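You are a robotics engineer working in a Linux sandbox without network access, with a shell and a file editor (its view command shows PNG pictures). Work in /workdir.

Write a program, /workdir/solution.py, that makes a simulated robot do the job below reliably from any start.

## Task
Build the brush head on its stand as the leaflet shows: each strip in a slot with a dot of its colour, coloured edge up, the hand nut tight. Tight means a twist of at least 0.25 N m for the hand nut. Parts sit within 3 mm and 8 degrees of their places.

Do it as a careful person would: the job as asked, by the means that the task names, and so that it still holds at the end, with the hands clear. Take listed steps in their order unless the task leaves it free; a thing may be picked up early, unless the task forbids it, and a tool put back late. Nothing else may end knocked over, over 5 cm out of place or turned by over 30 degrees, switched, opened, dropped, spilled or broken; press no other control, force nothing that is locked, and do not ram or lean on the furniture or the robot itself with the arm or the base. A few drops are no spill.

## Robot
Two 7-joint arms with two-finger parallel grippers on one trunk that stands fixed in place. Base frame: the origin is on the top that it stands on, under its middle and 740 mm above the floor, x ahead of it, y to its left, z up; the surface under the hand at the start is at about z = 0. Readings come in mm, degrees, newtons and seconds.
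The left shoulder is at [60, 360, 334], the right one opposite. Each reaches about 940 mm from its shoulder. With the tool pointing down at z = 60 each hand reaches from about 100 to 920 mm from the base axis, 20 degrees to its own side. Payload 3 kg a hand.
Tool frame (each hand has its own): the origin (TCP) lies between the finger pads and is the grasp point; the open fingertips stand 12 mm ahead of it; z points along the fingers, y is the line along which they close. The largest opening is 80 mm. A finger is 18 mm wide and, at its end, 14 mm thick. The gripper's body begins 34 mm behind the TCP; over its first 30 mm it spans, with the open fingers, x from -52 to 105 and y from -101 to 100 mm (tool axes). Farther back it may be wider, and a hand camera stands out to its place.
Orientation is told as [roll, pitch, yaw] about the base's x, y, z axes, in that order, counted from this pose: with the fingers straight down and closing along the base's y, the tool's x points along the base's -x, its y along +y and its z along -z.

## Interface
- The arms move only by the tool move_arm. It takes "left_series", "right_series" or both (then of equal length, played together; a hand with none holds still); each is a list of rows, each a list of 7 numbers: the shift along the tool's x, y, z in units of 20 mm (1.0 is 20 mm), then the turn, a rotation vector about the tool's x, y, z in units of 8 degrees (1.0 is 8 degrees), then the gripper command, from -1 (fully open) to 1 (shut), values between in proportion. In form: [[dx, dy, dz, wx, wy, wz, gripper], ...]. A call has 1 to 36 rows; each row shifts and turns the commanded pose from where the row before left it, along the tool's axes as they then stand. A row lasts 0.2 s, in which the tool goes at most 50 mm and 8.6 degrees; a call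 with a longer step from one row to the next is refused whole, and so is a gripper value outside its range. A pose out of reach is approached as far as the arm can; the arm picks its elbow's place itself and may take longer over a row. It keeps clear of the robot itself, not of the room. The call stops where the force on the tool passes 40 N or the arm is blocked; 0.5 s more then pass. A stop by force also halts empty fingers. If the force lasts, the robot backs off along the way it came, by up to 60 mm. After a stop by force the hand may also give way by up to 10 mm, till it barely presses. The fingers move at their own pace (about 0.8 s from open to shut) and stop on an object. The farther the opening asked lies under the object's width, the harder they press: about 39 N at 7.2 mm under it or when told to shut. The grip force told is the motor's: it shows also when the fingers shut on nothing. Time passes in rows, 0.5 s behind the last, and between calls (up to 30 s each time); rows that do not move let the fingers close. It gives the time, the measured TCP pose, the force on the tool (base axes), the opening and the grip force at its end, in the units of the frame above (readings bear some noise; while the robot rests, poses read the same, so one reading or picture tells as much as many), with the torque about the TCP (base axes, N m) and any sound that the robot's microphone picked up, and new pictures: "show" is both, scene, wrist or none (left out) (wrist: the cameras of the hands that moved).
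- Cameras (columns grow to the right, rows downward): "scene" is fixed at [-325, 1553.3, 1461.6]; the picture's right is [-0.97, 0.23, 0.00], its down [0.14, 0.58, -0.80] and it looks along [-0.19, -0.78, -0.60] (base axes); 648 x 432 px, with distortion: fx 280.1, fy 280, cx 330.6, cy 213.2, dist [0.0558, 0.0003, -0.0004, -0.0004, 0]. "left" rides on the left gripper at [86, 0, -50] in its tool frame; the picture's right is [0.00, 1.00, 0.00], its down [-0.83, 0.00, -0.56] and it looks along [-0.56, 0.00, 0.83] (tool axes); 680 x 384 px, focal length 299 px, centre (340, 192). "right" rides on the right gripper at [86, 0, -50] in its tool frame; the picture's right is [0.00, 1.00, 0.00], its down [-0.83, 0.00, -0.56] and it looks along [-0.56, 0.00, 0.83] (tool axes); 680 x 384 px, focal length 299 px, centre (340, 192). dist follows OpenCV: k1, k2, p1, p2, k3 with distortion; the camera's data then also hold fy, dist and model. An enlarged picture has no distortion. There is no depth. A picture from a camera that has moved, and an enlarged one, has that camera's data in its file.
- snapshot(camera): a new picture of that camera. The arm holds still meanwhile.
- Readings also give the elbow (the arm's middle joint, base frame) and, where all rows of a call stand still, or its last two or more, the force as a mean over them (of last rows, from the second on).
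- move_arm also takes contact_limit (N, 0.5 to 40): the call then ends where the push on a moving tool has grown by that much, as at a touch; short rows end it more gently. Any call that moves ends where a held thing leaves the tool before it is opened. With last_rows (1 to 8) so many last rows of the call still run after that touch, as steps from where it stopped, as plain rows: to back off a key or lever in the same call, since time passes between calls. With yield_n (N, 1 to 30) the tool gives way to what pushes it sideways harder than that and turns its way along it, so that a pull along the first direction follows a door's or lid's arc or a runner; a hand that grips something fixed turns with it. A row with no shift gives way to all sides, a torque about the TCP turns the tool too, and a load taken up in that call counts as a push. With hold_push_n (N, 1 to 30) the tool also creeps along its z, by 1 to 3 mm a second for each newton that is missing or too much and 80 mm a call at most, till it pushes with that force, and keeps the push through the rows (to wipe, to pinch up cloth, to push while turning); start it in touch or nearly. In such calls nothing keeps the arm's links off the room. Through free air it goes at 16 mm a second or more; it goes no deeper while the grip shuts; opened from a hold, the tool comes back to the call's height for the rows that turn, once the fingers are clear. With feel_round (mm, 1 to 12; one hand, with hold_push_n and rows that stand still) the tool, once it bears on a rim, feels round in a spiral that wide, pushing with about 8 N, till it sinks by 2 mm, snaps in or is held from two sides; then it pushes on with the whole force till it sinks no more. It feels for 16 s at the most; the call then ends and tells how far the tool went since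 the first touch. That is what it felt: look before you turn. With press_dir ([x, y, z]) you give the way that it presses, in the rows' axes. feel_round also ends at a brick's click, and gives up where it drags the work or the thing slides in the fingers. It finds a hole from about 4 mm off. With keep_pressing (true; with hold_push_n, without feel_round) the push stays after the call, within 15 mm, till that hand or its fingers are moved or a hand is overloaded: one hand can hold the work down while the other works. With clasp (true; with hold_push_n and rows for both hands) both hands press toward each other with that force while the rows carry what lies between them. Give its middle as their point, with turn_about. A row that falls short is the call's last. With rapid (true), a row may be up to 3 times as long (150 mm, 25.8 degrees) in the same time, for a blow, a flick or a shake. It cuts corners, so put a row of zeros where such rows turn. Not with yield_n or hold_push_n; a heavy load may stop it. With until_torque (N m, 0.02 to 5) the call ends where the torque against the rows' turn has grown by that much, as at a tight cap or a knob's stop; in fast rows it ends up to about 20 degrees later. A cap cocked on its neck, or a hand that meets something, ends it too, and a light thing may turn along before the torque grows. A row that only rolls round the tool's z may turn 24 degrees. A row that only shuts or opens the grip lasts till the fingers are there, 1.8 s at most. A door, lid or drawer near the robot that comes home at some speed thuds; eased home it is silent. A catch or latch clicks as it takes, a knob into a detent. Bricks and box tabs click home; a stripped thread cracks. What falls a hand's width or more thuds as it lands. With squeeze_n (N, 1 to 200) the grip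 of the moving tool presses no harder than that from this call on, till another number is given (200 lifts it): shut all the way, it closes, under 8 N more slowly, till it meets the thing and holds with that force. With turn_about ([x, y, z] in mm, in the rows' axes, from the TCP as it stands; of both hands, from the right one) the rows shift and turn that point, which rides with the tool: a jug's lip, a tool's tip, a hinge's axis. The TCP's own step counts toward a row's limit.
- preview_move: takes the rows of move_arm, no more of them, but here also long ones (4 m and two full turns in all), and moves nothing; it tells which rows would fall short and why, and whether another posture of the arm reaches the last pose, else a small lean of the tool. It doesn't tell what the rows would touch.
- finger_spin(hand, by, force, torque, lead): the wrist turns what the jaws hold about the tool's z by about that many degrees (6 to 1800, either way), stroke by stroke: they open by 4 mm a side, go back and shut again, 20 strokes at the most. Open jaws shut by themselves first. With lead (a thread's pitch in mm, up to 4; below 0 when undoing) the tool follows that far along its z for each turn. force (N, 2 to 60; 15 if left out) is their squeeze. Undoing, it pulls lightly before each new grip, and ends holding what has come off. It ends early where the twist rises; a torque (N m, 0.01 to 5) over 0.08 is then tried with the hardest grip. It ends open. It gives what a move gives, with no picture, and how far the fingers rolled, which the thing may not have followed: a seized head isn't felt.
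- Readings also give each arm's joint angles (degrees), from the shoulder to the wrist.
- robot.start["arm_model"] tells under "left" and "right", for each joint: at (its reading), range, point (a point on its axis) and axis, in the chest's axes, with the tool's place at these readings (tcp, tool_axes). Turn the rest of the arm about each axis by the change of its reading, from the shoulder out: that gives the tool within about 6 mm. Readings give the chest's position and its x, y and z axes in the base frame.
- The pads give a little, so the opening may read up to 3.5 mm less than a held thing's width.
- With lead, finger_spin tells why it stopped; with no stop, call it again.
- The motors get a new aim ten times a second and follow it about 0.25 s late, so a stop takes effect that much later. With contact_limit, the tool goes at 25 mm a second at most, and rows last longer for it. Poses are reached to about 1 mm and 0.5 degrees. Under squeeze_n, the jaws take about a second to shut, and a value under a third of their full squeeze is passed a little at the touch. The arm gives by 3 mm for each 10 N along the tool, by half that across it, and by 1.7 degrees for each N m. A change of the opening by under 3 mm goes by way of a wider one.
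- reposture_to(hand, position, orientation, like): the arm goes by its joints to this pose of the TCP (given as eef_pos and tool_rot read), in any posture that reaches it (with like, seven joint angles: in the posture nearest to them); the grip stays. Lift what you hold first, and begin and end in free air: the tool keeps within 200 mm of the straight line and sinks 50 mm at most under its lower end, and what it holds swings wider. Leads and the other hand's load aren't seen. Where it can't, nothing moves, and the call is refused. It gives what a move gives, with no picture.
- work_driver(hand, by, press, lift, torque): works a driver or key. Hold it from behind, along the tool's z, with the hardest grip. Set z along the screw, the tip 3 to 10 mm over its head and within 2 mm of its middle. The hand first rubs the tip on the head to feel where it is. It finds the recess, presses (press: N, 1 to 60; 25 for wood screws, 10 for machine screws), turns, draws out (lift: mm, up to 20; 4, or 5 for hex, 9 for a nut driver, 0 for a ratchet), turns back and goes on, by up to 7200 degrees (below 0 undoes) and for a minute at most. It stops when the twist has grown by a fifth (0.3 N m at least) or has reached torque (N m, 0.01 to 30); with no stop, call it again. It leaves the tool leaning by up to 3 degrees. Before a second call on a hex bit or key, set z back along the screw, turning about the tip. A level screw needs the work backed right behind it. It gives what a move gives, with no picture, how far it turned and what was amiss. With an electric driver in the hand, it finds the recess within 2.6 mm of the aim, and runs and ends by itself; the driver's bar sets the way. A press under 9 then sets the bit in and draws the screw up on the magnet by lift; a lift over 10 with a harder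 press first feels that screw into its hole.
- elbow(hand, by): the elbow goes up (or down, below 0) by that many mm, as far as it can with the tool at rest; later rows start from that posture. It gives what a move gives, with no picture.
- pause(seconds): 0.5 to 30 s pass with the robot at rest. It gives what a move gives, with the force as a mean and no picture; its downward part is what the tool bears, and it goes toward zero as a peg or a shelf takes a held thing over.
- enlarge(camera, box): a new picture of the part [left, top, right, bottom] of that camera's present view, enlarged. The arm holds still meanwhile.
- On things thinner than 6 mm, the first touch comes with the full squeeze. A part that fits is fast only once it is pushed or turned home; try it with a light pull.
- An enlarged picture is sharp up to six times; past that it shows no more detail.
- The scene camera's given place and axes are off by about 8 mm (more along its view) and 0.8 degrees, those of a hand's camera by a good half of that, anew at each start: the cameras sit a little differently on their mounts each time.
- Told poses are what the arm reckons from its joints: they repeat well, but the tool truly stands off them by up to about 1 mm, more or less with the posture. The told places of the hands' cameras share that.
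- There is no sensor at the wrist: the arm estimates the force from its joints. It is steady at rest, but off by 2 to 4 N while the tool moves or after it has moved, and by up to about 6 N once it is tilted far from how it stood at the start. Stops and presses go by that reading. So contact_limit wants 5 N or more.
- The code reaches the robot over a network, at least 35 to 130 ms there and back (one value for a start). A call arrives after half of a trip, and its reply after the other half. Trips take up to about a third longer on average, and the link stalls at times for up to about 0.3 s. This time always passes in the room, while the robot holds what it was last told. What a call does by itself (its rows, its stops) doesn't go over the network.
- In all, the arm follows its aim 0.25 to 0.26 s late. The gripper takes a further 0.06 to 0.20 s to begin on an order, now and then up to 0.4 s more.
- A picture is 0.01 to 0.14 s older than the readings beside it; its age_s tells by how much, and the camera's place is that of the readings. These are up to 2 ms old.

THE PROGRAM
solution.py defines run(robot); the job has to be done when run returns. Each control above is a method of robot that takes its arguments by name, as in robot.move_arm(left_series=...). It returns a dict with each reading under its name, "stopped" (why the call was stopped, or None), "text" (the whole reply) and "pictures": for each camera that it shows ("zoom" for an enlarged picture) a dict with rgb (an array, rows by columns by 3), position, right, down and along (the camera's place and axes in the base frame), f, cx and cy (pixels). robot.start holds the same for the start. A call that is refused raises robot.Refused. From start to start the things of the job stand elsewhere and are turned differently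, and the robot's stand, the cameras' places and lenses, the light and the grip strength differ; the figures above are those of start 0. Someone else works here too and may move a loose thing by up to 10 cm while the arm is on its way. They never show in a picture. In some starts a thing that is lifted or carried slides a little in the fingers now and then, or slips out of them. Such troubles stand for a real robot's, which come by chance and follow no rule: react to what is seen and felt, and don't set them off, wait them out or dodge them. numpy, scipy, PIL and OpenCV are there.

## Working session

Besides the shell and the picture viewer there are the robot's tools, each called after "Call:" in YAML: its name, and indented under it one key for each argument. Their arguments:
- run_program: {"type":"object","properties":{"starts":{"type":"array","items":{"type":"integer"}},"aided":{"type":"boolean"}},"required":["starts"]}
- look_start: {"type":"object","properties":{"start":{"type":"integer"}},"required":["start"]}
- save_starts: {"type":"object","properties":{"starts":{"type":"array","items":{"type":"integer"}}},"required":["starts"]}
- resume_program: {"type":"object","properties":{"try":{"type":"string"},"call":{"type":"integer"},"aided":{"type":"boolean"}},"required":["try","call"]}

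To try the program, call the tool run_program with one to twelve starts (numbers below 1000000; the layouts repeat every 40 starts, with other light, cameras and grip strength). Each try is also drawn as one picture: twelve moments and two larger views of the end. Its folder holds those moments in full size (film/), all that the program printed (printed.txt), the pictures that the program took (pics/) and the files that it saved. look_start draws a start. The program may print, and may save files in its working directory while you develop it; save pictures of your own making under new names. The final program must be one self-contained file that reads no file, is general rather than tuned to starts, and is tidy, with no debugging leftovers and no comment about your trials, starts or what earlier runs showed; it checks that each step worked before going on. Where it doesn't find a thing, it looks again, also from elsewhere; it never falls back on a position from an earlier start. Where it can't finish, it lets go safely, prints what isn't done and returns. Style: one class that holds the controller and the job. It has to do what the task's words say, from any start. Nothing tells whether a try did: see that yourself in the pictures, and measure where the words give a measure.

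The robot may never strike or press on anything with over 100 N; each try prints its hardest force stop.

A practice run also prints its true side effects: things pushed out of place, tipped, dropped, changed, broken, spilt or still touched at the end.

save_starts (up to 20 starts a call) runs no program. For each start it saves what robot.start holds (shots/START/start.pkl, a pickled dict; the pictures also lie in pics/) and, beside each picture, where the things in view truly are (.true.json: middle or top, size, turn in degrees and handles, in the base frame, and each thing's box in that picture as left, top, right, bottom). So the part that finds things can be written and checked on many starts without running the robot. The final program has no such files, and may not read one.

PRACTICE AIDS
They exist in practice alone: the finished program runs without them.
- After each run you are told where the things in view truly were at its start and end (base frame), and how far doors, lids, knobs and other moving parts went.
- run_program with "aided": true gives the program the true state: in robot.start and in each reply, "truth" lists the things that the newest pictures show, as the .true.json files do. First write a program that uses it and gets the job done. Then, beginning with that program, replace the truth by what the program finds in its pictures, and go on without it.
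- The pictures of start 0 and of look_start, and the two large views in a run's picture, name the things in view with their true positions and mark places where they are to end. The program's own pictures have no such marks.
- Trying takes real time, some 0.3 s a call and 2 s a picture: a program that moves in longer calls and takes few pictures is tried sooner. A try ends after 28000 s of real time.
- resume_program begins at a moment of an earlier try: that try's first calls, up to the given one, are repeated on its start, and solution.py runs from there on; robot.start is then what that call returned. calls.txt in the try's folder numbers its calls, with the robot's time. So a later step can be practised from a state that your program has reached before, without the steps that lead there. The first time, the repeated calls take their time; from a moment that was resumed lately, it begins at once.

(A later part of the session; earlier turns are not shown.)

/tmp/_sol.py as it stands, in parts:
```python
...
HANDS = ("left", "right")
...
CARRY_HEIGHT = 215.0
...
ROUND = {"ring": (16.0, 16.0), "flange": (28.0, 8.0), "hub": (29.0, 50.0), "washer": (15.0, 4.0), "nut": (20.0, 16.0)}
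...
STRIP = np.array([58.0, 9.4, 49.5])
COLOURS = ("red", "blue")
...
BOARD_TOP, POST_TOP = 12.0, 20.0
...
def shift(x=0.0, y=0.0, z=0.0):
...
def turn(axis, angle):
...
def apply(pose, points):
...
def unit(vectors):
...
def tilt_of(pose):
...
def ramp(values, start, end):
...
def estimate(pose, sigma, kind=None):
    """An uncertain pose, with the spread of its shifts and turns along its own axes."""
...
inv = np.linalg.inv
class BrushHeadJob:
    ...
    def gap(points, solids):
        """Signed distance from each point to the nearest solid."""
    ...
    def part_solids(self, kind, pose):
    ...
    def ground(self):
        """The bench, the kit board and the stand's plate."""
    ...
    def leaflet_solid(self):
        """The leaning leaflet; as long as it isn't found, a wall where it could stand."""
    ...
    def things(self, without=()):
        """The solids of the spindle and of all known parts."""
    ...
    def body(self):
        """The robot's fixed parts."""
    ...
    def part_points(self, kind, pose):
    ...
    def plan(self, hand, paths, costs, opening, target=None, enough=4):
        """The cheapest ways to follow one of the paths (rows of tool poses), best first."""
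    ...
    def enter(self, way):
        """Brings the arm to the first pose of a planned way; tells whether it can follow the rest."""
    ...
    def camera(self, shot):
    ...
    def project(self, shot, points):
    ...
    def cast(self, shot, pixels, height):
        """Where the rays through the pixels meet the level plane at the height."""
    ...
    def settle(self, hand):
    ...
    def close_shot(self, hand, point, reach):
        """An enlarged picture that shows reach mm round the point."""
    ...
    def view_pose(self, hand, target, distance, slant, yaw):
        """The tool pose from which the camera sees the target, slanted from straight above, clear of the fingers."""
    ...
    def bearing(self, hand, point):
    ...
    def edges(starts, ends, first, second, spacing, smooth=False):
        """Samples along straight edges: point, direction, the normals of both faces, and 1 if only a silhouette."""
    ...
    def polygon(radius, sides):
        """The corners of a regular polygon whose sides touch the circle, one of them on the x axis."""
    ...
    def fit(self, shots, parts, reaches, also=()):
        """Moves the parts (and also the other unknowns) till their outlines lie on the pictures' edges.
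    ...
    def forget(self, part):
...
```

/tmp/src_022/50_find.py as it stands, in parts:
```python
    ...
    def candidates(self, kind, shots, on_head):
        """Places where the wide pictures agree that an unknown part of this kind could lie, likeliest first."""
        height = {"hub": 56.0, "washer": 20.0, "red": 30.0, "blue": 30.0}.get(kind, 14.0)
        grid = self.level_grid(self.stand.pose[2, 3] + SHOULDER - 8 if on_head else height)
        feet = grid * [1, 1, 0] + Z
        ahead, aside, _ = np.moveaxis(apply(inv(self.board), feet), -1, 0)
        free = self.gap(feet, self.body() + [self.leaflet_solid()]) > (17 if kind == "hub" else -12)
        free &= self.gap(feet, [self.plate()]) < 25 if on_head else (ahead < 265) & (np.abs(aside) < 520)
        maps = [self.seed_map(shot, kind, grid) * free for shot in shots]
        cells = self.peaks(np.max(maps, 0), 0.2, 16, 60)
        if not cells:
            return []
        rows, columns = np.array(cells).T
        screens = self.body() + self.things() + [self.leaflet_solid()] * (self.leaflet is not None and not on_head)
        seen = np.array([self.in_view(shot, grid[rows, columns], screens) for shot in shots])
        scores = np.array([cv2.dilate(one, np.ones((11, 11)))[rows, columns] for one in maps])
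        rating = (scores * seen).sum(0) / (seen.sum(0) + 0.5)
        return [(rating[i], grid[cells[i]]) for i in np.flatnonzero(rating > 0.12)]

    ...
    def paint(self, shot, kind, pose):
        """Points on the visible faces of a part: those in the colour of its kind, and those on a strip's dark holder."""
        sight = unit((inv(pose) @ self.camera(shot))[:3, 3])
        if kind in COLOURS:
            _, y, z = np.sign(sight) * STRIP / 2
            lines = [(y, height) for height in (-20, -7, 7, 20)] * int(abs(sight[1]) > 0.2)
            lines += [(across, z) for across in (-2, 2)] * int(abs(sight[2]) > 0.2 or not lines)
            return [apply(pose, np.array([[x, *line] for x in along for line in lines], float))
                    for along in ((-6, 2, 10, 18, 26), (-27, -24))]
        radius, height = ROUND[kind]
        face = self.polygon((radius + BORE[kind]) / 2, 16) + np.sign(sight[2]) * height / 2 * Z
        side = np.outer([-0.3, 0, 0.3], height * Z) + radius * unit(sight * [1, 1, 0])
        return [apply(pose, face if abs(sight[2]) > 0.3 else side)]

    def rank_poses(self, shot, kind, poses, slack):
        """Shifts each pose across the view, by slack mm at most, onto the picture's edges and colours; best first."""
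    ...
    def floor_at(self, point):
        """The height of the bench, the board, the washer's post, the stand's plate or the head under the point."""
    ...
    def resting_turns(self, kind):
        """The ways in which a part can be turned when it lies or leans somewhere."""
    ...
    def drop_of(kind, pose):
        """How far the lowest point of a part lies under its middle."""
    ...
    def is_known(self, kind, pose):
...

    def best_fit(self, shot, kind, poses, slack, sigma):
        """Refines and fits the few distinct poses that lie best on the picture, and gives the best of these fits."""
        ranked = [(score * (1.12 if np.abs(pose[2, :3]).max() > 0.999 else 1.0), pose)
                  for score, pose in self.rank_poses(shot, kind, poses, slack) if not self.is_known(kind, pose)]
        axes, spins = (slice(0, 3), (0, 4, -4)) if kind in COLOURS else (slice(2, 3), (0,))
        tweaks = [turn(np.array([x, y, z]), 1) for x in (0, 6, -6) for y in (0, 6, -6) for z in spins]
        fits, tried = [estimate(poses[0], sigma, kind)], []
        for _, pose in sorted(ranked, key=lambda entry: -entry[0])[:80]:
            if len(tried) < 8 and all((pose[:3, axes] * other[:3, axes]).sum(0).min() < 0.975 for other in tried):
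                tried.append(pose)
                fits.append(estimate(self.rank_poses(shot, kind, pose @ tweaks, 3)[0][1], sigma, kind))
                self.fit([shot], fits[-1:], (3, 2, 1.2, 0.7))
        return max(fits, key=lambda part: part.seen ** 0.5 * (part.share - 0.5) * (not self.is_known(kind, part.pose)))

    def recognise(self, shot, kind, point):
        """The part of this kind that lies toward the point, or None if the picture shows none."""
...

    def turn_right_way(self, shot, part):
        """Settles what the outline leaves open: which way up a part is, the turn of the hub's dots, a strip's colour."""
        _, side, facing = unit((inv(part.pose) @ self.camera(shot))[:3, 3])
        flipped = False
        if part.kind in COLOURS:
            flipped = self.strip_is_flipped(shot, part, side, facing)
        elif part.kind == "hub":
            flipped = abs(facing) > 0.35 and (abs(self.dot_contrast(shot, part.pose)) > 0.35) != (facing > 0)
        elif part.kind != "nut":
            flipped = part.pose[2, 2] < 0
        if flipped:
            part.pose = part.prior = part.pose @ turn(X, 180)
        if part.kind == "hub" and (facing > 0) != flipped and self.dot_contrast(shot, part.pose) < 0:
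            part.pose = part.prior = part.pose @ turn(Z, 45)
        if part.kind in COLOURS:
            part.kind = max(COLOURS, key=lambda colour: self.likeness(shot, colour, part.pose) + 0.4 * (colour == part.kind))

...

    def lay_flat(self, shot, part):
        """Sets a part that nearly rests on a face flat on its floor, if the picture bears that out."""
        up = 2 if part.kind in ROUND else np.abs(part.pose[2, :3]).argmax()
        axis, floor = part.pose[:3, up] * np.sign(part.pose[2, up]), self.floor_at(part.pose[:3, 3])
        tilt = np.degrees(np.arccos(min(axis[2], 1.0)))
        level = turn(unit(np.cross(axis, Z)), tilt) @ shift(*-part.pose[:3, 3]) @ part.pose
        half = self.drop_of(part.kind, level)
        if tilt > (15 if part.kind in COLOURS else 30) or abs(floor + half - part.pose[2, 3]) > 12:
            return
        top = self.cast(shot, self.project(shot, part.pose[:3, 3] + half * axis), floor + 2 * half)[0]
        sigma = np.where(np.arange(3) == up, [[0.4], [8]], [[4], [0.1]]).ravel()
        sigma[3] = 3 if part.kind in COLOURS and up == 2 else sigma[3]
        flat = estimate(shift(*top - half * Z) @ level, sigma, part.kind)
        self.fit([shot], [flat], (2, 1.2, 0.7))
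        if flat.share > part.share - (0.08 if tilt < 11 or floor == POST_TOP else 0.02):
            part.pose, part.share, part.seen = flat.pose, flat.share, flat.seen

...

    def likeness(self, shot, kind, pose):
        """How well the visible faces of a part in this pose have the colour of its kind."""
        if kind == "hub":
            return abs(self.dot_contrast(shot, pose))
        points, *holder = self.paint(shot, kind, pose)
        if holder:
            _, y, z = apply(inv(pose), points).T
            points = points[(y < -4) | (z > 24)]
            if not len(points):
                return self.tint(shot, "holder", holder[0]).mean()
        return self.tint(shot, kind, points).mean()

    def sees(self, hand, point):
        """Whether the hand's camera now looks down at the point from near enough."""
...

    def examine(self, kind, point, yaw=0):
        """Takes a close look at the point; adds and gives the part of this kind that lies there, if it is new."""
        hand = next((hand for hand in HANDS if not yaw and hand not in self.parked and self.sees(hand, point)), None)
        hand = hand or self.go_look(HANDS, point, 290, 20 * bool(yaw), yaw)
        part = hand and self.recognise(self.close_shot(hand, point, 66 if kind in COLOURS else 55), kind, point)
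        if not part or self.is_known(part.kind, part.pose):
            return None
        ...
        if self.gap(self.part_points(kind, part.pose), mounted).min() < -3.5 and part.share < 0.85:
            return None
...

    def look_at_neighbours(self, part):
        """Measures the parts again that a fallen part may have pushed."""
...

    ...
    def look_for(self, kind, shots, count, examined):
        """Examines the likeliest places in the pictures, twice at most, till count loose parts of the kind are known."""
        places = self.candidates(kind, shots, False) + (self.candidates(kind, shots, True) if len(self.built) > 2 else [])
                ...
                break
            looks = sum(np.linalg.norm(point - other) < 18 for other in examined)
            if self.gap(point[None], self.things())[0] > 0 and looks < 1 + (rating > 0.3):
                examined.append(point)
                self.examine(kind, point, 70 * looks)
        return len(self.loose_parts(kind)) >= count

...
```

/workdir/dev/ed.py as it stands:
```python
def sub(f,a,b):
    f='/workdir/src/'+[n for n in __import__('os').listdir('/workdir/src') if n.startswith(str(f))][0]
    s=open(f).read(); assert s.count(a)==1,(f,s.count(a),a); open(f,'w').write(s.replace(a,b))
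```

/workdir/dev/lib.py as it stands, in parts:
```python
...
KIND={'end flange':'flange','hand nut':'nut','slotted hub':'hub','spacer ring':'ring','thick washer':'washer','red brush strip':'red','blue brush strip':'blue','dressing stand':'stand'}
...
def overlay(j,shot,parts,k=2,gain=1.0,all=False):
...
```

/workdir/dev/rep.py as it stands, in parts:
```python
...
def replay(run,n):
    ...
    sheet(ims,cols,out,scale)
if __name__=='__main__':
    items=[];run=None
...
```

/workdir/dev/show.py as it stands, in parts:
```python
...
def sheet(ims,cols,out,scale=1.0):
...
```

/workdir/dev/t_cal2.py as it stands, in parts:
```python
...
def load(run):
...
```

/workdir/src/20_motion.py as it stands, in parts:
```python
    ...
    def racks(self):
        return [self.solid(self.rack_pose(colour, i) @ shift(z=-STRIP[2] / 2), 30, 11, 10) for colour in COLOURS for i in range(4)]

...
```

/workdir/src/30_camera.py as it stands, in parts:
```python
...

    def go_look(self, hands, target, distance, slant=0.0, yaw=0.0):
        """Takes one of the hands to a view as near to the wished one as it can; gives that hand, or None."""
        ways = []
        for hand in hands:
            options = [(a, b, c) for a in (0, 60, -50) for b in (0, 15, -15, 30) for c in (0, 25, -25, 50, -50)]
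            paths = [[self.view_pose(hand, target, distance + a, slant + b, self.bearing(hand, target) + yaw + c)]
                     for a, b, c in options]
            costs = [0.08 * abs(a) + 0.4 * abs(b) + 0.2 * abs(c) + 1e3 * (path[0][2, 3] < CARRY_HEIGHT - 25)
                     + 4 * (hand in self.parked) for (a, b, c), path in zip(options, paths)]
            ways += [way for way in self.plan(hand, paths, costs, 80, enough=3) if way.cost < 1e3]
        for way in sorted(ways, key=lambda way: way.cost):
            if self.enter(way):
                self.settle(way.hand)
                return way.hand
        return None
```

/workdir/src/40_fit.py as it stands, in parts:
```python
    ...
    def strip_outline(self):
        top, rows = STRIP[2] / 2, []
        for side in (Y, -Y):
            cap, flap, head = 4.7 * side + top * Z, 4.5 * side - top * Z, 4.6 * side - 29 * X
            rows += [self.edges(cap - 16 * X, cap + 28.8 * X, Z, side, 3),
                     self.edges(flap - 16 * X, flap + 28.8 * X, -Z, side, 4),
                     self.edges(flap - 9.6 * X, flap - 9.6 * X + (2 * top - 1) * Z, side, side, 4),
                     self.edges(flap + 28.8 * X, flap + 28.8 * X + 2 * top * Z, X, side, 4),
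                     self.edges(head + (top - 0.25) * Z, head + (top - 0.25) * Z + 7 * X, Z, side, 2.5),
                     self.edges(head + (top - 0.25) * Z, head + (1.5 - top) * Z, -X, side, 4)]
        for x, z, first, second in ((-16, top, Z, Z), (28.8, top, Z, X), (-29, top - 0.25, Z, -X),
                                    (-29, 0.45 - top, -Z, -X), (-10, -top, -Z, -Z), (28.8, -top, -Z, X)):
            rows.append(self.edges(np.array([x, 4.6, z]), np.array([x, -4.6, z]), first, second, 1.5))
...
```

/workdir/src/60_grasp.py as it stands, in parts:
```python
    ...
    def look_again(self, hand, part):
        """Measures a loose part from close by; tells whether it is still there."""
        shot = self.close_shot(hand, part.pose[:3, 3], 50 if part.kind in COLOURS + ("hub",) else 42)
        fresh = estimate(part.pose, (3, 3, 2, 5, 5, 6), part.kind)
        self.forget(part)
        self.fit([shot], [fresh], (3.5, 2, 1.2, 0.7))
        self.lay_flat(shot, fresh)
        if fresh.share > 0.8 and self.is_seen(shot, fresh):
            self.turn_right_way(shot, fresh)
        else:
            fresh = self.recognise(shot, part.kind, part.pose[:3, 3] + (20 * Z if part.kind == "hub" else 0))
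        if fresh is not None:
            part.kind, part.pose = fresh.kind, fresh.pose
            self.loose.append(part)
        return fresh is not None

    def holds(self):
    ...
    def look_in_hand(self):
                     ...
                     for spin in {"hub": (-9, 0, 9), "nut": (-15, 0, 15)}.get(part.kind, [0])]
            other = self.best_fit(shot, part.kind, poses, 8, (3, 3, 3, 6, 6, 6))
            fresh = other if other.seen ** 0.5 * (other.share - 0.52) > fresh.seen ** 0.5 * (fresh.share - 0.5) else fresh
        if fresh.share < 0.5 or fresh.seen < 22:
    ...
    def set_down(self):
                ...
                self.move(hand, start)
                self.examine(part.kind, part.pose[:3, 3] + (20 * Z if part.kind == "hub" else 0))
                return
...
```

View /workdir/pics/m1.png

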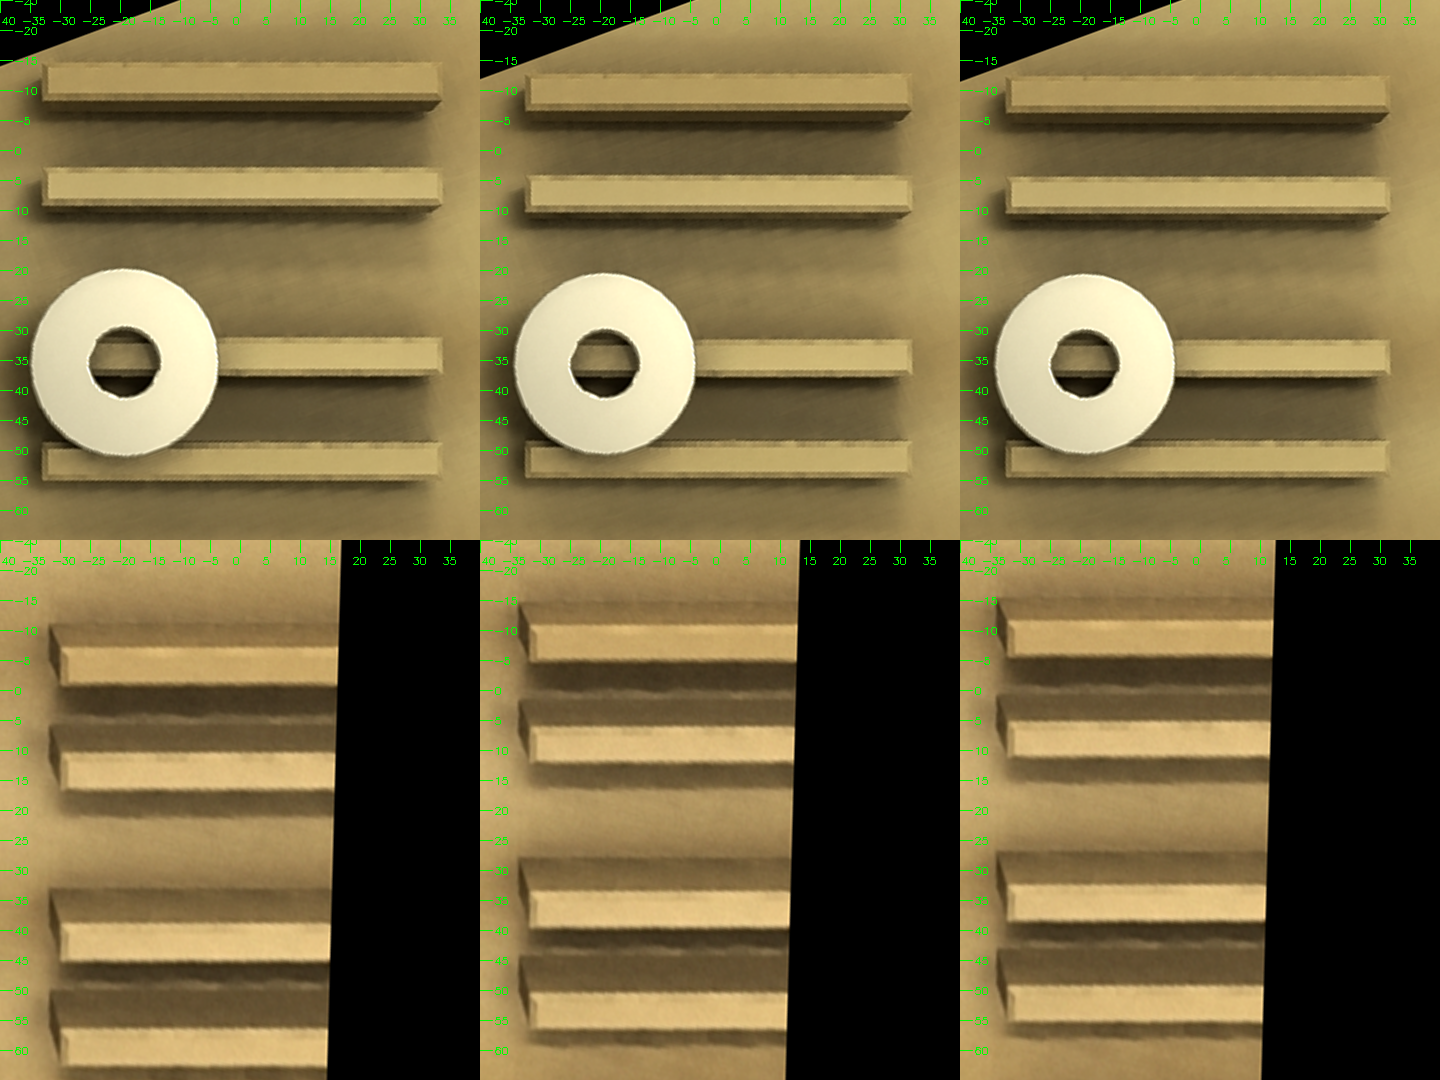

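```bash
cd /workdir/dev && cat > /tmp/e1.py <<'E'
from ed import sub
sub(20,'''shift(z=-STRIP[2] / 2), 30, 11, 10)''','''shift(z=-STRIP[2] / 2), 32, 11.3, 12)''')
sub(40,'''        for side in (Y, -Y):
            cap, flap, head = 4.7 * side + top * Z, 4.5 * side - top * Z, 4.6 * side - 29 * X
            rows += [self.edges(cap - 16 * X, cap + 28.8 * X, Z, side, 3),
                     self.edges(flap - 16 * X, flap + 28.8 * X, -Z, side, 4),
                     self.edges(flap - 9.6 * X, flap - 9.6 * X + (2 * top - 1) * Z, side, side, 4),
                     self.edges(flap + 28.8 * X, flap + 28.8 * X + 2 * top * Z, X, side, 4),
''','''        for side, lower_end, end in ((Y, -9.6, 27.7), (-Y, 28.8, 28.8)):
            cap, flap, head = 4.7 * side + top * Z, 4.5 * side - top * Z, 4.6 * side - 29 * X
            rows += [self.edges(cap - 16 * X, cap + 28.8 * X, Z, side, 3),
                     self.edges(flap - 16 * X, flap + lower_end * X, -Z, side, min(4, (lower_end + 16) / 3)),
                     self.edges(flap - 9.6 * X, flap - 9.6 * X + (2 * top - 1) * Z, side, side, 4),
                     self.edges(flap + end * X, flap + end * X + 2 * top * Z, X, side, 4),
''')
sub(40,'''(-29, 0.45 - top, -Z, -X), (-10, -top, -Z, -Z), (28.8, -top, -Z, X)):''','''(-29, 0.45 - top, -Z, -X), (-9.6, -top, -Z, -Z)):''')
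sub(30,'''    def go_look(self, hands, target, distance, slant=0.0, yaw=0.0):
        """Takes one of the hands to a view as near to the wished one as it can; gives that hand, or None."""
        ways = []
        for hand in hands:
            options = [(a, b, c) for a in (0, 60, -50) for b in (0, 15, -15, 30) for c in (0, 25, -25, 50, -50)]
            paths = [[self.view_pose(hand, target, distance + a, slant + b, self.bearing(hand, target) + yaw + c)]
                     for a, b, c in options]
            costs = [0.08 * abs(a) + 0.4 * abs(b) + 0.2 * abs(c) + 1e3 * (path[0][2, 3] < CARRY_HEIGHT - 25)
                     + 4 * (hand in self.parked) for (a, b, c), path in zip(options, paths)]
            ways += [way for way in self.plan(hand, paths, costs, 80, enough=3) if way.cost < 1e3]
        for way in sorted(ways, key=lambda way: way.cost):
            if self.enter(way):
                self.settle(way.hand)
                return way.hand
        return None
''','''    def take_view(self, hands, target, options, drawback=lambda eyes: 0.0):
        """Takes one of the hands to the best of the views (distance, slant, yaw, cost); gives that hand, or None."""
        ways = []
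        for hand in hands:
            poses = np.array([self.view_pose(hand, target, distance, slant, self.bearing(hand, target) + yaw)
                              for distance, slant, yaw, _ in options])
            costs = np.array(options)[:, 3] + drawback((poses @ self.mount[hand])[:, :3, 3]) + 4 * (hand in self.parked)
            high = poses[:, 2, 3] > CARRY_HEIGHT - 25
            ways += self.plan(hand, poses[high, None], costs[high], 80, enough=3)
        for way in sorted(ways, key=lambda way: way.cost):
            if self.enter(way):
                self.settle(way.hand)
                return way.hand
        return None

    def go_look(self, hands, target, distance, slant=0.0, yaw=0.0):
        """Takes one of the hands to a view as near to the wished one as it can."""
        return self.take_view(hands, target, [
            (distance + a, slant + b, yaw + c, 0.08 * abs(a) + 0.4 * abs(b) + 0.2 * abs(c))
            for a, b, c in product((0, 60, -50), (0, 15, -15, 30), (0, 25, -25, 50, -50))])

    def go_see(self, point, earlier):
        """Takes a hand to a clear view of the point, from another side than the earlier pictures."""
        around = point + np.vstack([self.polygon(24, 6), 0 * Z])
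        screens = self.things(self.loose) + self.body() + [self.leaflet_solid()]

        def drawback(eyes):
            rays = around[:, None] + unit(eyes[:, None] - around)[:, :, None] * np.arange(16, 200, 6.0)[:, None]
            hidden = (self.gap(rays, screens).min(2) < 0).mean(1)
            alike = [unit(eyes - point) @ unit(self.camera(shot)[:3, 3] - point) for shot in earlier]
            return 50 * hidden + sum(80 * ramp(cosine, 0.82, 0.99) for cosine in alike)

        return self.take_view(HANDS, point, [
            (distance, slant, yaw, 0.04 * abs(distance - 280) + 0.15 * slant + 0.02 * abs(yaw))
            for distance, slant, yaw in product((280, 340, 230), (0, 18, 32, 42), range(-150, 181, 30))], drawback)
''')
sub(50,'''        return [(rating[i], grid[cells[i]]) for i in np.flatnonzero(rating > 0.12)]''',
'''        return [(rating[i], grid[cells[i]] - 22 * Z * (kind == "hub")) for i in np.flatnonzero(rating > 0.12)]''')
sub(50,'''            return [apply(pose, np.array([[x, *line] for x in along for line in lines], float))
                    for along in ((-6, 2, 10, 18, 26), (-27, -24))]''','''            holder = [[x, *line] for line in lines for x in (-27, -24, -14, -11.5)[:4 if line[1] < z or z < 0 else 2]]
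            return [apply(pose, np.array(points, float))
                    for points in ([[x, *line] for x in (-6, 2, 10, 18, 26) for line in lines], holder)]''')
s=open('/workdir/src/50_find.py').read()
a=s.index('    def best_fit(self'); b=s.index('    def turn_right_way')
s=s[:a]+'''    def merit(self, part):
        """How convincing the fit of a new part is, by how much of its outline was looked for and how much was found."""
        return part.seen ** 0.5 * (part.share - 0.5) * (not self.is_known(part.kind, part.pose))

    def best_fits(self, shot, kind, poses, slack, sigma):
        """Refines and fits the few distinct poses that lie best on the picture; best first."""
        ranked = [(score * (1.12 if np.abs(pose[2, :3]).max() > 0.999 else 1.0), pose)
                  for score, pose in self.rank_poses(shot, kind, poses, slack) if not self.is_known(kind, pose)]
        axes, spins = (slice(0, 3), (0, 4, -4)) if kind in COLOURS else (slice(2, 3), (0,))
        tweaks = [turn(np.array([x, y, z]), 1) for x in (0, 6, -6) for y in (0, 6, -6) for z in spins]
        fits, tried = [estimate(poses[0], sigma, kind)], []
        for _, pose in sorted(ranked, key=lambda entry: -entry[0])[:80]:
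            if len(tried) < 8 and all((pose[:3, axes] * other[:3, axes]).sum(0).min() < 0.975 for other in tried):
                tried.append(pose)
                fits.append(estimate(self.rank_poses(shot, kind, pose @ tweaks, 3)[0][1], sigma, kind))
                self.turn_right_way(shot, fits[-1])
                self.fit([shot], fits[-1:], (3, 2, 1.2, 0.7))
        return sorted(fits, key=self.merit, reverse=True)

    def guesses(self, shot, kind, point):
        """The ways in which a part of this kind could lie toward the point, going by one picture; best first."""
        pixel, floor, poses = self.project(shot, point), self.floor_at(point), []
        for pose in self.resting_turns(kind):
            rest = floor if np.abs(pose[2, :3]).max() > 0.99 or kind in COLOURS else max(0.0, floor - BOARD_TOP / 2)
            poses.append(shift(*self.cast(shot, pixel, rest + self.drop_of(kind, pose))[0]) @ pose)
        return self.best_fits(shot, kind, poses, 28 if kind in COLOURS else 22, (6, 6, 6, 12, 12, 12))[:5]

    def cross_check(self, shots, shot, guess):
        """A guess from one picture, slid along its line of sight till it suits another, and then fitted to all."""
        other = next(other for other in reversed(shots) if other is not shot)
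        sight = unit(guess.pose[:3, 3] - self.camera(shot)[:3, 3])
        poses = [shift(*sight * depth) @ guess.pose for depth in range(-30, 31, 2)]
        part = estimate(self.rank_poses(other, guess.kind, poses, 1)[0][1], (4, 4, 4, 10, 10, 10), guess.kind)
        for reaches in ((3, 2), (2, 1.2, 0.7)):
            for one in shots:
                self.turn_right_way(one, part)
            self.fit(shots, [part], reaches)
        return part

'''+s[b:]
a=s.index('    def lay_flat(self'); b=s.index('    def likeness')
s=s[:a]+'''    def lay_flat(self, shots, part):
        """Sets a part that nearly rests on a face flat on its floor, if the pictures bear that out."""
        up = 2 if part.kind in ROUND else np.abs(part.pose[2, :3]).argmax()
        axis, floor = part.pose[:3, up] * np.sign(part.pose[2, up]), self.floor_at(part.pose[:3, 3])
        tilt = np.degrees(np.arccos(min(axis[2], 1.0)))
        level = turn(unit(np.cross(axis, Z)), tilt) @ shift(*-part.pose[:3, 3]) @ part.pose
        height = floor + self.drop_of(part.kind, level)
        if tilt < 11 and abs(height - part.pose[2, 3]) < 3:
            sigma = np.where(np.arange(3) == up, [[0.3], [8]], [[4], [0.1]]).ravel()
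            sigma[3] = 3 if part.kind in COLOURS and up == 2 else sigma[3]
            flat = estimate(shift(*part.pose[:2, 3], height) @ level, sigma, part.kind)
            self.fit(shots, [flat], (2, 1.2, 0.7))
            if flat.share > part.share - 0.1:
                part.pose = flat.pose

    def is_seen(self, shots, part, least):
        """Whether at least this share of a fitted part's outline was found, with the right colour in it."""
        sideways = part.kind == "hub" and part.pose[2, 2] < 0.5
        likeness = max(self.likeness(shot, part.kind, part.pose) for shot in shots)
        return part.seen >= 30 and part.share > least and (sideways or likeness > (0.3 if part.share < 0.85 else 0.1))

'''+s[b:]
a=s.index('    def examine(self'); b=s.index('    def look_at_neighbours')
s=s[:a]+'''    def examine(self, kind, point, patience=2):
        """Looks closely at the point from two or three sides; adds and gives the new part of this kind that lies there.

        Patience is the number of pictures after which it gives up if they show nothing of the kind.
        """
        shots, guesses, part = [], [], None
        while len(shots) < 2 or (len(shots) < 3 and part.share < 0.8):
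            hand = next((hand for hand in HANDS if not shots and hand not in self.parked and self.sees(hand, point)), None)
            hand = hand or self.go_see(point, shots)
            if hand is None:
                break
            shots.append(self.close_shot(hand, point, 66 if kind in COLOURS else 55))
            guesses += [(shots[-1], guess) for guess in self.guesses(shots[-1], kind, point)]
            part = max((self.cross_check(shots, *entry) if len(shots) > 1 else entry[1] for entry in guesses), key=self.merit)
            if self.is_seen(shots, part, 0.52) and self.merit(part) > 0:
                point = part.pose[:3, 3]
            elif len(shots) >= patience:
                return None
        if not (shots and self.is_seen(shots, part, 0.6)):
            return None
        self.lay_flat(shots, part)
        mounted = [solid for other in self.built if other.kind in COLOURS for solid in self.part_solids(other.kind, other.pose)]
        if self.gap(self.part_points(kind, part.pose), mounted + self.ground()).min() < -3.5 and part.share < 0.85:
            return None
        self.loose = [other for other in self.loose if np.linalg.norm(other.pose[:3, 3] - part.pose[:3, 3]) > 7] + [part]
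        return part

'''+s[b:]
open('/workdir/src/50_find.py','w').write(s)
sub(50,'''"""Examines the likeliest places in the pictures, twice at most, till count loose parts of the kind are known."""''','''"""Examines the likeliest new places in the pictures till count loose parts of the kind are known."""''')
sub(50,'''            looks = sum(np.linalg.norm(point - other) < 18 for other in examined)
            if self.gap(point[None], self.things())[0] > 0 and looks < 1 + (rating > 0.3):
                examined.append(point)
                self.examine(kind, point, 70 * looks)''','''            if self.gap(point[None], self.things())[0] > 0 and all(np.linalg.norm(point - other) > 18 for other in examined):
                examined.append(point)
                self.examine(kind, point, 1 + (rating > 0.3))''')
sub(60,'''        """Measures a loose part from close by; tells whether it is still there."""
        shot = self.close_shot(hand, part.pose[:3, 3], 50 if part.kind in COLOURS + ("hub",) else 42)
        fresh = estimate(part.pose, (3, 3, 2, 5, 5, 6), part.kind)
        self.forget(part)
        self.fit([shot], [fresh], (3.5, 2, 1.2, 0.7))
        self.lay_flat(shot, fresh)
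        if fresh.share > 0.8 and self.is_seen(shot, fresh):
            self.turn_right_way(shot, fresh)
        else:
            fresh = self.recognise(shot, part.kind, part.pose[:3, 3] + (20 * Z if part.kind == "hub" else 0))
        if fresh is not None:
            part.kind, part.pose = fresh.kind, fresh.pose
            self.loose.append(part)
        return fresh is not None
''','''        """Measures a loose part from close by, taking its height as known; tells whether it still lies as it did."""
        before, fits = part.pose, []
        shot = self.close_shot(hand, before[:3, 3], 50 if part.kind in COLOURS + ("hub",) else 42)
        self.forget(part)
        for pose, reaches in ((before, (1.5, 1.0, 0.7)), (self.rank_poses(shot, part.kind, [before], 8)[0][1], (2.5, 1.5, 1.0, 0.7))):
            fits.append(estimate(pose, (2, 2, 2, 3, 3, 4), part.kind))
            self.fit([shot], fits[-1:], reaches)
        fresh = fits[1] if fits[1].share > fits[0].share + 0.05 else fits[0]
        unmoved = np.linalg.norm(fresh.pose[:3, 3] - before[:3, 3]) < 3
        if not self.is_seen([shot], fresh, 0.5 if unmoved else 0.75) or abs(fresh.pose[2, 3] - before[2, 3]) > 5:
            return False
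        fresh.pose[:3, 3] = self.cast(shot, self.project(shot, fresh.pose[:3, 3]), before[2, 3])[0]
        self.lay_flat([shot], fresh)
        self.turn_right_way(shot, fresh)
        part.kind, part.pose = fresh.kind, fresh.pose
        self.loose.append(part)
        return True
''')
sub(60,'''            other = self.best_fit(shot, part.kind, poses, 8, (3, 3, 3, 6, 6, 6))
''','''            other = self.best_fits(shot, part.kind, poses, 8, (3, 3, 3, 6, 6, 6))[0]
''')
sub(60,'''self.examine(part.kind, part.pose[:3, 3] + (20 * Z if part.kind == "hub" else 0))''','''self.examine(part.kind, part.pose[:3, 3])''')
E
python3 /tmp/e1.py && grep -n "recognise\|best_fit(\|is_seen(\|lay_flat(" ../src/*.py; cat t_lost2.py
```

```text
from rep import *
for run,kind,ns in (('020_start23','blue',(138,142,147,152,156,176)),('020_start38','blue',(93,95,97,99,101)),('016_start0','red',(52,54)),('018_start14','red',(51,))):
    for n in ns:
        j,s=replay(run,n); F=max(fits(run,n),key=lambda f:f.share); j.loose=[p for p in j.loose if np.linalg.norm(p.pose[:3,3]-F.pose[:3,3])>10]
        for off in (8,-19):
            pt=(F.pose@shift(off))[:3,3]; pt=j.cast(s,j.project(s,pt),30)[0]
            t=time.time(); p=j.recognise(s,kind if off>0 else 'red',pt)
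            print(run,n,off,None if p is None else (p.kind,np.round(p.pose[:3,3],1),np.round(p.pose[2,:3],2),round(p.share,2),round(float(j.likeness(s,p.kind,p.pose)),2)),'%.1fs'%(time.time()-t))
j,s=replay('020_start1',50); p=j.recognise(s,'red',np.array([358,332,30.])); print(p and (p.kind,p.pose,p.share,j.likeness(s,'red',p.pose)))
j,s=replay('020_start1',52); p=j.recognise(s,'red',np.array([348,334,30.])); print(p and (p.kind,p.pose,p.share,j.likeness(s,'red',p.pose)))Traceback (most recent call last):
  File "/tmp/e1.py", line 1, in <module>
    from ed import sub
ModuleNotFoundError: No module named 'ed'
```

```bash
cd /workdir/dev && PYTHONPATH=. python3 /tmp/e1.py && python3 - <<'E'
from ed import sub
sub(50,'''                self.turn_right_way(shot, fits[-1])
''','')
sub(50,'''        return self.best_fits(shot, kind, poses, 28 if kind in COLOURS else 22, (6, 6, 6, 12, 12, 12))[:5]
''','''        parts = self.best_fits(shot, kind, poses, 28 if kind in COLOURS else 22, (6, 6, 6, 12, 12, 12))[:6]
        for part in parts:
            self.turn_right_way(shot, part)
            self.fit([shot], [part], (1.5, 1.0, 0.7))
        return parts
''')
E
grep -n "recognise\|best_fit(" ../src/*.py
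cat > mk_pairs.py <<'E'
"""groups of close shots of the same resting loose part, by truth"""
from rep import *
import os,collections
out=[]
for run in sorted(r for r in os.listdir('/workdir/runs') if r[:3] in sys.argv[1:]):
    D='/workdir/runs/'+run; G=collections.defaultdict(list)
    if not os.path.exists(D+'/fits.pkl'): continue
    for f in sorted(os.listdir(D)):
        if not (f[0]=='s' and f[1:4].isdigit()): continue
        n=int(f[1:4]); d=pickle.load(open(D+'/'+f,'rb')); st=d['state']
        if d['f']<400 or st['stand'] is None or st['held'] is not None: continue
        cam=d['told']
        for t in d['truth']:
            k=KIND.get(t['name'])
            if k in (None,'stand'): continue
            c=np.array(t['centre']); l=apply(inv(cam),c[None])[0]; px=d['f']*l[:2]/l[2]
            if c[2]>70 or l[2]<60 or np.abs(px).max()*l[2]/d['f']>32: continue
            if np.hypot(*(c[:2]-st['stand'].pose[:2,3]))<6: continue
            if k in COLOURS and t['tilt']<3 and abs(abs(c[1]-st['stand'].pose[1,3])-160)<4: continue
            G[(k,tuple(c),t['tilt'])].append((n,cam[:3,3],l[2]))
    for (k,c,tilt),L in G.items():
        far=[e for e in L if e[2]>190]
        if not far: continue
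        a=far[0]; u=unit(a[1]-c); rest=[(e[2]>190,-abs(unit(e[1]-c)@u-0.8),e[0]) for e in L if unit(e[1]-c)@u<0.95]
        if rest: out.append((run,k,c,tilt,a[0],max(rest)[2],max(rest)[0]))
pickle.dump(out,open('/tmp/pairs.pkl','wb')); print(len(out),collections.Counter((o[1],o[3]>3,o[6]) for o in out))
E
python3 mk_pairs.py 020 022
```

```text
28 Counter({('red', True, np.False_): 6, ('blue', True, np.False_): 5, ('washer', False, np.False_): 4, ('ring', False, np.False_): 4, ('flange', False, np.False_): 3, ('hub', False, np.False_): 1, ('nut', False, np.False_): 1, ('red', True, np.True_): 1, ('blue', True, np.True_): 1, ('ring', False, np.True_): 1, ('blue', False, np.False_): 1})
```

```bash
cd /workdir/dev && sed -i "s|px=d\['f'\]\*l\[:2\]/l\[2\]|px=d['f']*l[:2]/l[2]+d['centre']-np.array(d['image'].shape[1::-1])/2|" mk_pairs.py && python3 mk_pairs.py 020 022 && cat > t_pairs.py <<'E'
from rep import *
P=pickle.load(open('/tmp/pairs.pkl','rb'))
def test(i):
    run,k,c,tilt,a,b,far=P[i]; c=np.array(c,float)
    j,s1=replay(run,a); _,s2=replay(run,b); j.loose=[p for p in j.loose if np.linalg.norm(p.pose[:3,3]-c)>22]
    rng=np.random.default_rng(i); pt=j.cast(s1,j.project(s1,c+rng.uniform(-10,10,3)),{'hub':34,'washer':20,'red':30,'blue':30}.get(k,14))[0]
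    S=iter([s1,s2]); left=[2]
    def go(point,shots): return 'left' if len(shots)<2 else None
    j.go_see=go; j.sees=lambda *a:False; j.close_shot=lambda *a:next(S)
    t=time.time(); p=j.examine(k,pt); t=time.time()-t
    if p is None: return j,(s1,s2),p,'%d %s %s t%d %d %d NONE'%(i,run,k,tilt,a,b),False
    e=p.pose[:3,3]-c; dt=tilt_of(p.pose)-tilt
    if k in('ring','flange','washer'): dt=min(tilt_of(p.pose),180-tilt_of(p.pose))-min(tilt,180-tilt)
    ok=np.abs(e).max()<2 and abs(dt)<4 and p.kind==k
    return j,(s1,s2),p,'%d %s %s t%d %d %d %s err %s dt %.0f s%.2f/%d %.1fs'%(i,run,k,tilt,a,b,p.kind,np.round(e,1),dt,p.share,p.seen,t),ok
if __name__=='__main__':
    sel=[i for i in range(len(P)) if (P[i][1] in COLOURS)==(sys.argv[1]=='s')]; good=0
    for i in sel:
        *_,txt,ok=test(i); good+=ok
        if not ok or len(sys.argv)>2: print(txt,flush=True)
    print(good,len(sel))
E
(timeout 570 python3 t_pairs.py s > /tmp/ps.txt &) ; timeout 570 python3 t_pairs.py r > /tmp/pr.txt; sleep 5; cat /tmp/ps.txt /tmp/pr.txt
```

```text
250 Counter({('ring', False, np.False_): 35, ('flange', False, np.False_): 34, ('red', True, np.False_): 23, ('red', False, np.False_): 22, ('washer', False, np.False_): 21, ('hub', False, np.False_): 19, ('blue', True, np.False_): 18, ('blue', False, np.False_): 14, ('red', True, np.True_): 12, ('nut', False, np.False_): 11, ('blue', True, np.True_): 11, ('hub', True, np.False_): 9, ('flange', True, np.False_): 6, ('ring', True, np.False_): 6, ('ring', False, np.True_): 2, ('red', False, np.True_): 2, ('nut', False, np.True_): 2, ('washer', False, np.True_): 1, ('nut', True, np.False_): 1, ('blue', False, np.True_): 1})
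29 020_start23 red t0 107 108 NONE
55 020_start39 red t0 62 122 NONE
57 020_start39 red t0 78 83 NONE
81 022_start1 red t180 48 76 NONE
99 022_start10 red t90 54 65 NONE
102 022_start10 blue t155 109 164 NONE
104 022_start10 blue t90 235 273 blue err [-1.5 -1.1  4.9] dt -1 s0.75/113 3.2s
116 022_start15 red t90 84 104 red err [ 0.6  1.5 -2.8] dt -4 s0.89/89 3.2s
134 022_start18 red t90 76 79 NONE
136 022_start18 blue t7 94 120 NONE
137 022_start18 red t90 94 120 NONE
145 022_start23 red t0 60 62 red err [-2.  -0.7  0.8] dt 0 s0.87/152 3.4s
149 022_start23 red t0 107 203 NONE
151 022_start23 blue t90 331 377 NONE
154 022_start23 blue t0 477 491 NONE
169 022_start35 red t90 155 156 red err [ 0.   0.1 -2.3] dt 0 s0.94/130 3.2s
170 022_start35 red t90 159 161 NONE
172 022_start35 red t90 182 183 red err [-0.4  0.8 -3.4] dt 1 s0.91/114 3.2s
175 022_start35 red t90 202 203 NONE
176 022_start35 red t90 212 213 NONE
177 022_start35 red t92 222 229 NONE
184 022_start38 red t90 78 116 NONE
185 022_start38 red t90 81 82 NONE
188 022_start38 red t90 120 123 NONE
18 020_start13 washer t0 15 22 washer err [-0.1  0.9 -6.8] dt 5 s1.00/74 1.0s
128 022_start18 nut t17 19 227 nut err [ 0.7 -0.7  2.1] dt 1 s0.92/164 1.8s
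145 147
```

```bash
cd /workdir/dev && cat /tmp/ps.txt | tail -32; pgrep -af t_pairs
```

```text
29 020_start23 red t0 107 108 NONE
55 020_start39 red t0 62 122 NONE
57 020_start39 red t0 78 83 NONE
81 022_start1 red t180 48 76 NONE
99 022_start10 red t90 54 65 NONE
102 022_start10 blue t155 109 164 NONE
104 022_start10 blue t90 235 273 blue err [-1.5 -1.1  4.9] dt -1 s0.75/113 3.2s
116 022_start15 red t90 84 104 red err [ 0.6  1.5 -2.8] dt -4 s0.89/89 3.2s
134 022_start18 red t90 76 79 NONE
136 022_start18 blue t7 94 120 NONE
137 022_start18 red t90 94 120 NONE
145 022_start23 red t0 60 62 red err [-2.  -0.7  0.8] dt 0 s0.87/152 3.4s
149 022_start23 red t0 107 203 NONE
151 022_start23 blue t90 331 377 NONE
154 022_start23 blue t0 477 491 NONE
169 022_start35 red t90 155 156 red err [ 0.   0.1 -2.3] dt 0 s0.94/130 3.2s
170 022_start35 red t90 159 161 NONE
172 022_start35 red t90 182 183 red err [-0.4  0.8 -3.4] dt 1 s0.91/114 3.2s
175 022_start35 red t90 202 203 NONE
176 022_start35 red t90 212 213 NONE
177 022_start35 red t92 222 229 NONE
184 022_start38 red t90 78 116 NONE
185 022_start38 red t90 81 82 NONE
188 022_start38 red t90 120 123 NONE
190 022_start38 red t90 160 161 red err [ 2.3  2.4 -0.3] dt -0 s0.71/150 3.3s
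200 022_start39 red t10 67 69 red err [48.4  2.  -0.1] dt 8 s0.71/117 3.3s
203 022_start39 red t90 97 131 NONE
205 022_start39 blue t90 158 165 NONE
237 022_start7 blue t90 104 109 NONE
74 103
```

```bash
cd /workdir/dev && cat > t_pv.py <<'E'
from t_pairs import *
ims=[]
for i in map(int,sys.argv[1:]):
    run,k,c,tilt,a,b,far=P[i]; c=np.array(c,float)
    j,s1=replay(run,a); _,s2=replay(run,b); j.loose=[p for p in j.loose if np.linalg.norm(p.pose[:3,3]-c)>22]
    rng=np.random.default_rng(i); pt=j.cast(s1,j.project(s1,c+rng.uniform(-10,10,3)),{'hub':34,'washer':20,'red':30,'blue':30}.get(k,14))[0]
    g1=j.guesses(s1,k,pt); p1=max(g1,key=j.merit); ok1=j.is_seen([s1],p1,0.52)
    g2=j.guesses(s2,k,p1.pose[:3,3] if ok1 else pt); p2=max(g2,key=j.merit)
    X_=[j.cross_check([s1,s2],s,g) for s,G in ((s1,g1),(s2,g2)) for g in G]; p=max(X_,key=j.merit)
    f=lambda p:'%s %s t%.0f s%.2f/%d'%(p.kind,np.round(p.pose[:3,3]-c,1),tilt_of(p.pose),p.share,p.seen)
    print(i,run,k,c,tilt,'|',f(p1),ok1,'|',f(p2),'|',f(p),'like %.2f'%max(j.likeness(s,p.kind,p.pose) for s in (s1,s2)))
    for s in (s1,s2):
        im=overlay(j,s,[p],1,1.2); cv2.putText(im,'%d'%i,(5,20),0,0.7,(0,255,255),2); ims.append(im[:,120:560])
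sheet(ims,4,'/workdir/pics/m1.png',0.85)
E
python3 t_pv.py 29 55 57 81 99 102 134 136 137 149
```

```text
29 020_start23 red [342. 149.  37.] 0 | red [-2.9 -1.1 -0.1] t6 s0.99/54 True | red [ 0.  -1.2  0.2] t0 s0.95/60 | red [-0.5 -0.5 -1.5] t2 s0.59/114 like 1.00
55 020_start39 red [165. 674.  25.] 0 | red [-1.2 -0.4 -0.5] t0 s0.99/101 True | red [ 0.4  0.7 -0.7] t0 s1.00/101 | red [-3.8  2.4 -8.6] t93 s0.41/147 like 0.93
57 020_start39 red [164. 673.  25.] 0 | red [ 0.5  1.3 -0.5] t0 s0.94/60 True | red [-0.1 -0.   0.1] t0 s1.00/101 | red [ 0.8 16.7 11.8] t93 s0.34/133 like 1.00
81 022_start1 red [317. 357.  37.] 180 | red [-6.  -3.2 -0.9] t165 s0.62/48 False | red [  8.8 -40.7  14.2] t90 s0.54/71 | red [ -6.5  -3.2 -14.2] t165 s0.53/97 like 0.98
99 022_start10 red [363. 165.  41.] 90 | red [-0.7 29.  -0.7] t75 s0.78/65 False | red [ -0.2 -15.3  24. ] t51 s0.57/75 | red [ -1.1  31.5 -31. ] t111 s0.63/112 like 0.00
102 022_start10 blue [302. -32.  36.] 155 | blue [ 0.4 -1.  -0.8] t155 s0.99/80 True | blue [-3.4 -1.5 -5.2] t172 s0.76/80 | blue [ -1.2  -0.9 -11.9] t171 s0.76/106 like 1.00
134 022_start18 red [382. 164.  41.] 90 | red [ -1.8  10.1 -15.8] t6 s0.55/93 True | red [-16.9  30.8  13.4] t104 s0.72/42 | red [ -0.7  31.4 -16.7] t130 s0.66/82 like 0.51
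136 022_start18 blue [ 365. -115.   37.] 7 | blue [-42.   -7.    5.8] t19 s0.64/88 True | blue [-53.2 -21.9  17.7] t59 s0.51/70 | blue [ -9.7 -20.3   4.5] t105 s0.51/78 like 1.00
137 022_start18 red [ 349. -104.   40.] 90 | red [ -7.6 -14.8  10.3] t23 s0.51/77 False | red [ 2.4  0.4 -5.2] t85 s0.59/68 | red [-6.4 -2.4 14.7] t170 s0.47/82 like 0.46
149 022_start23 red [380. 639.  37.] 0 | red [-2.2 -0.  -0.4] t1 s0.99/60 True | red [-1.7 -0.  -1. ] t1 s0.98/60 | red [1.7 1.8 5.6] t110 s0.82/86 like 0.53
```

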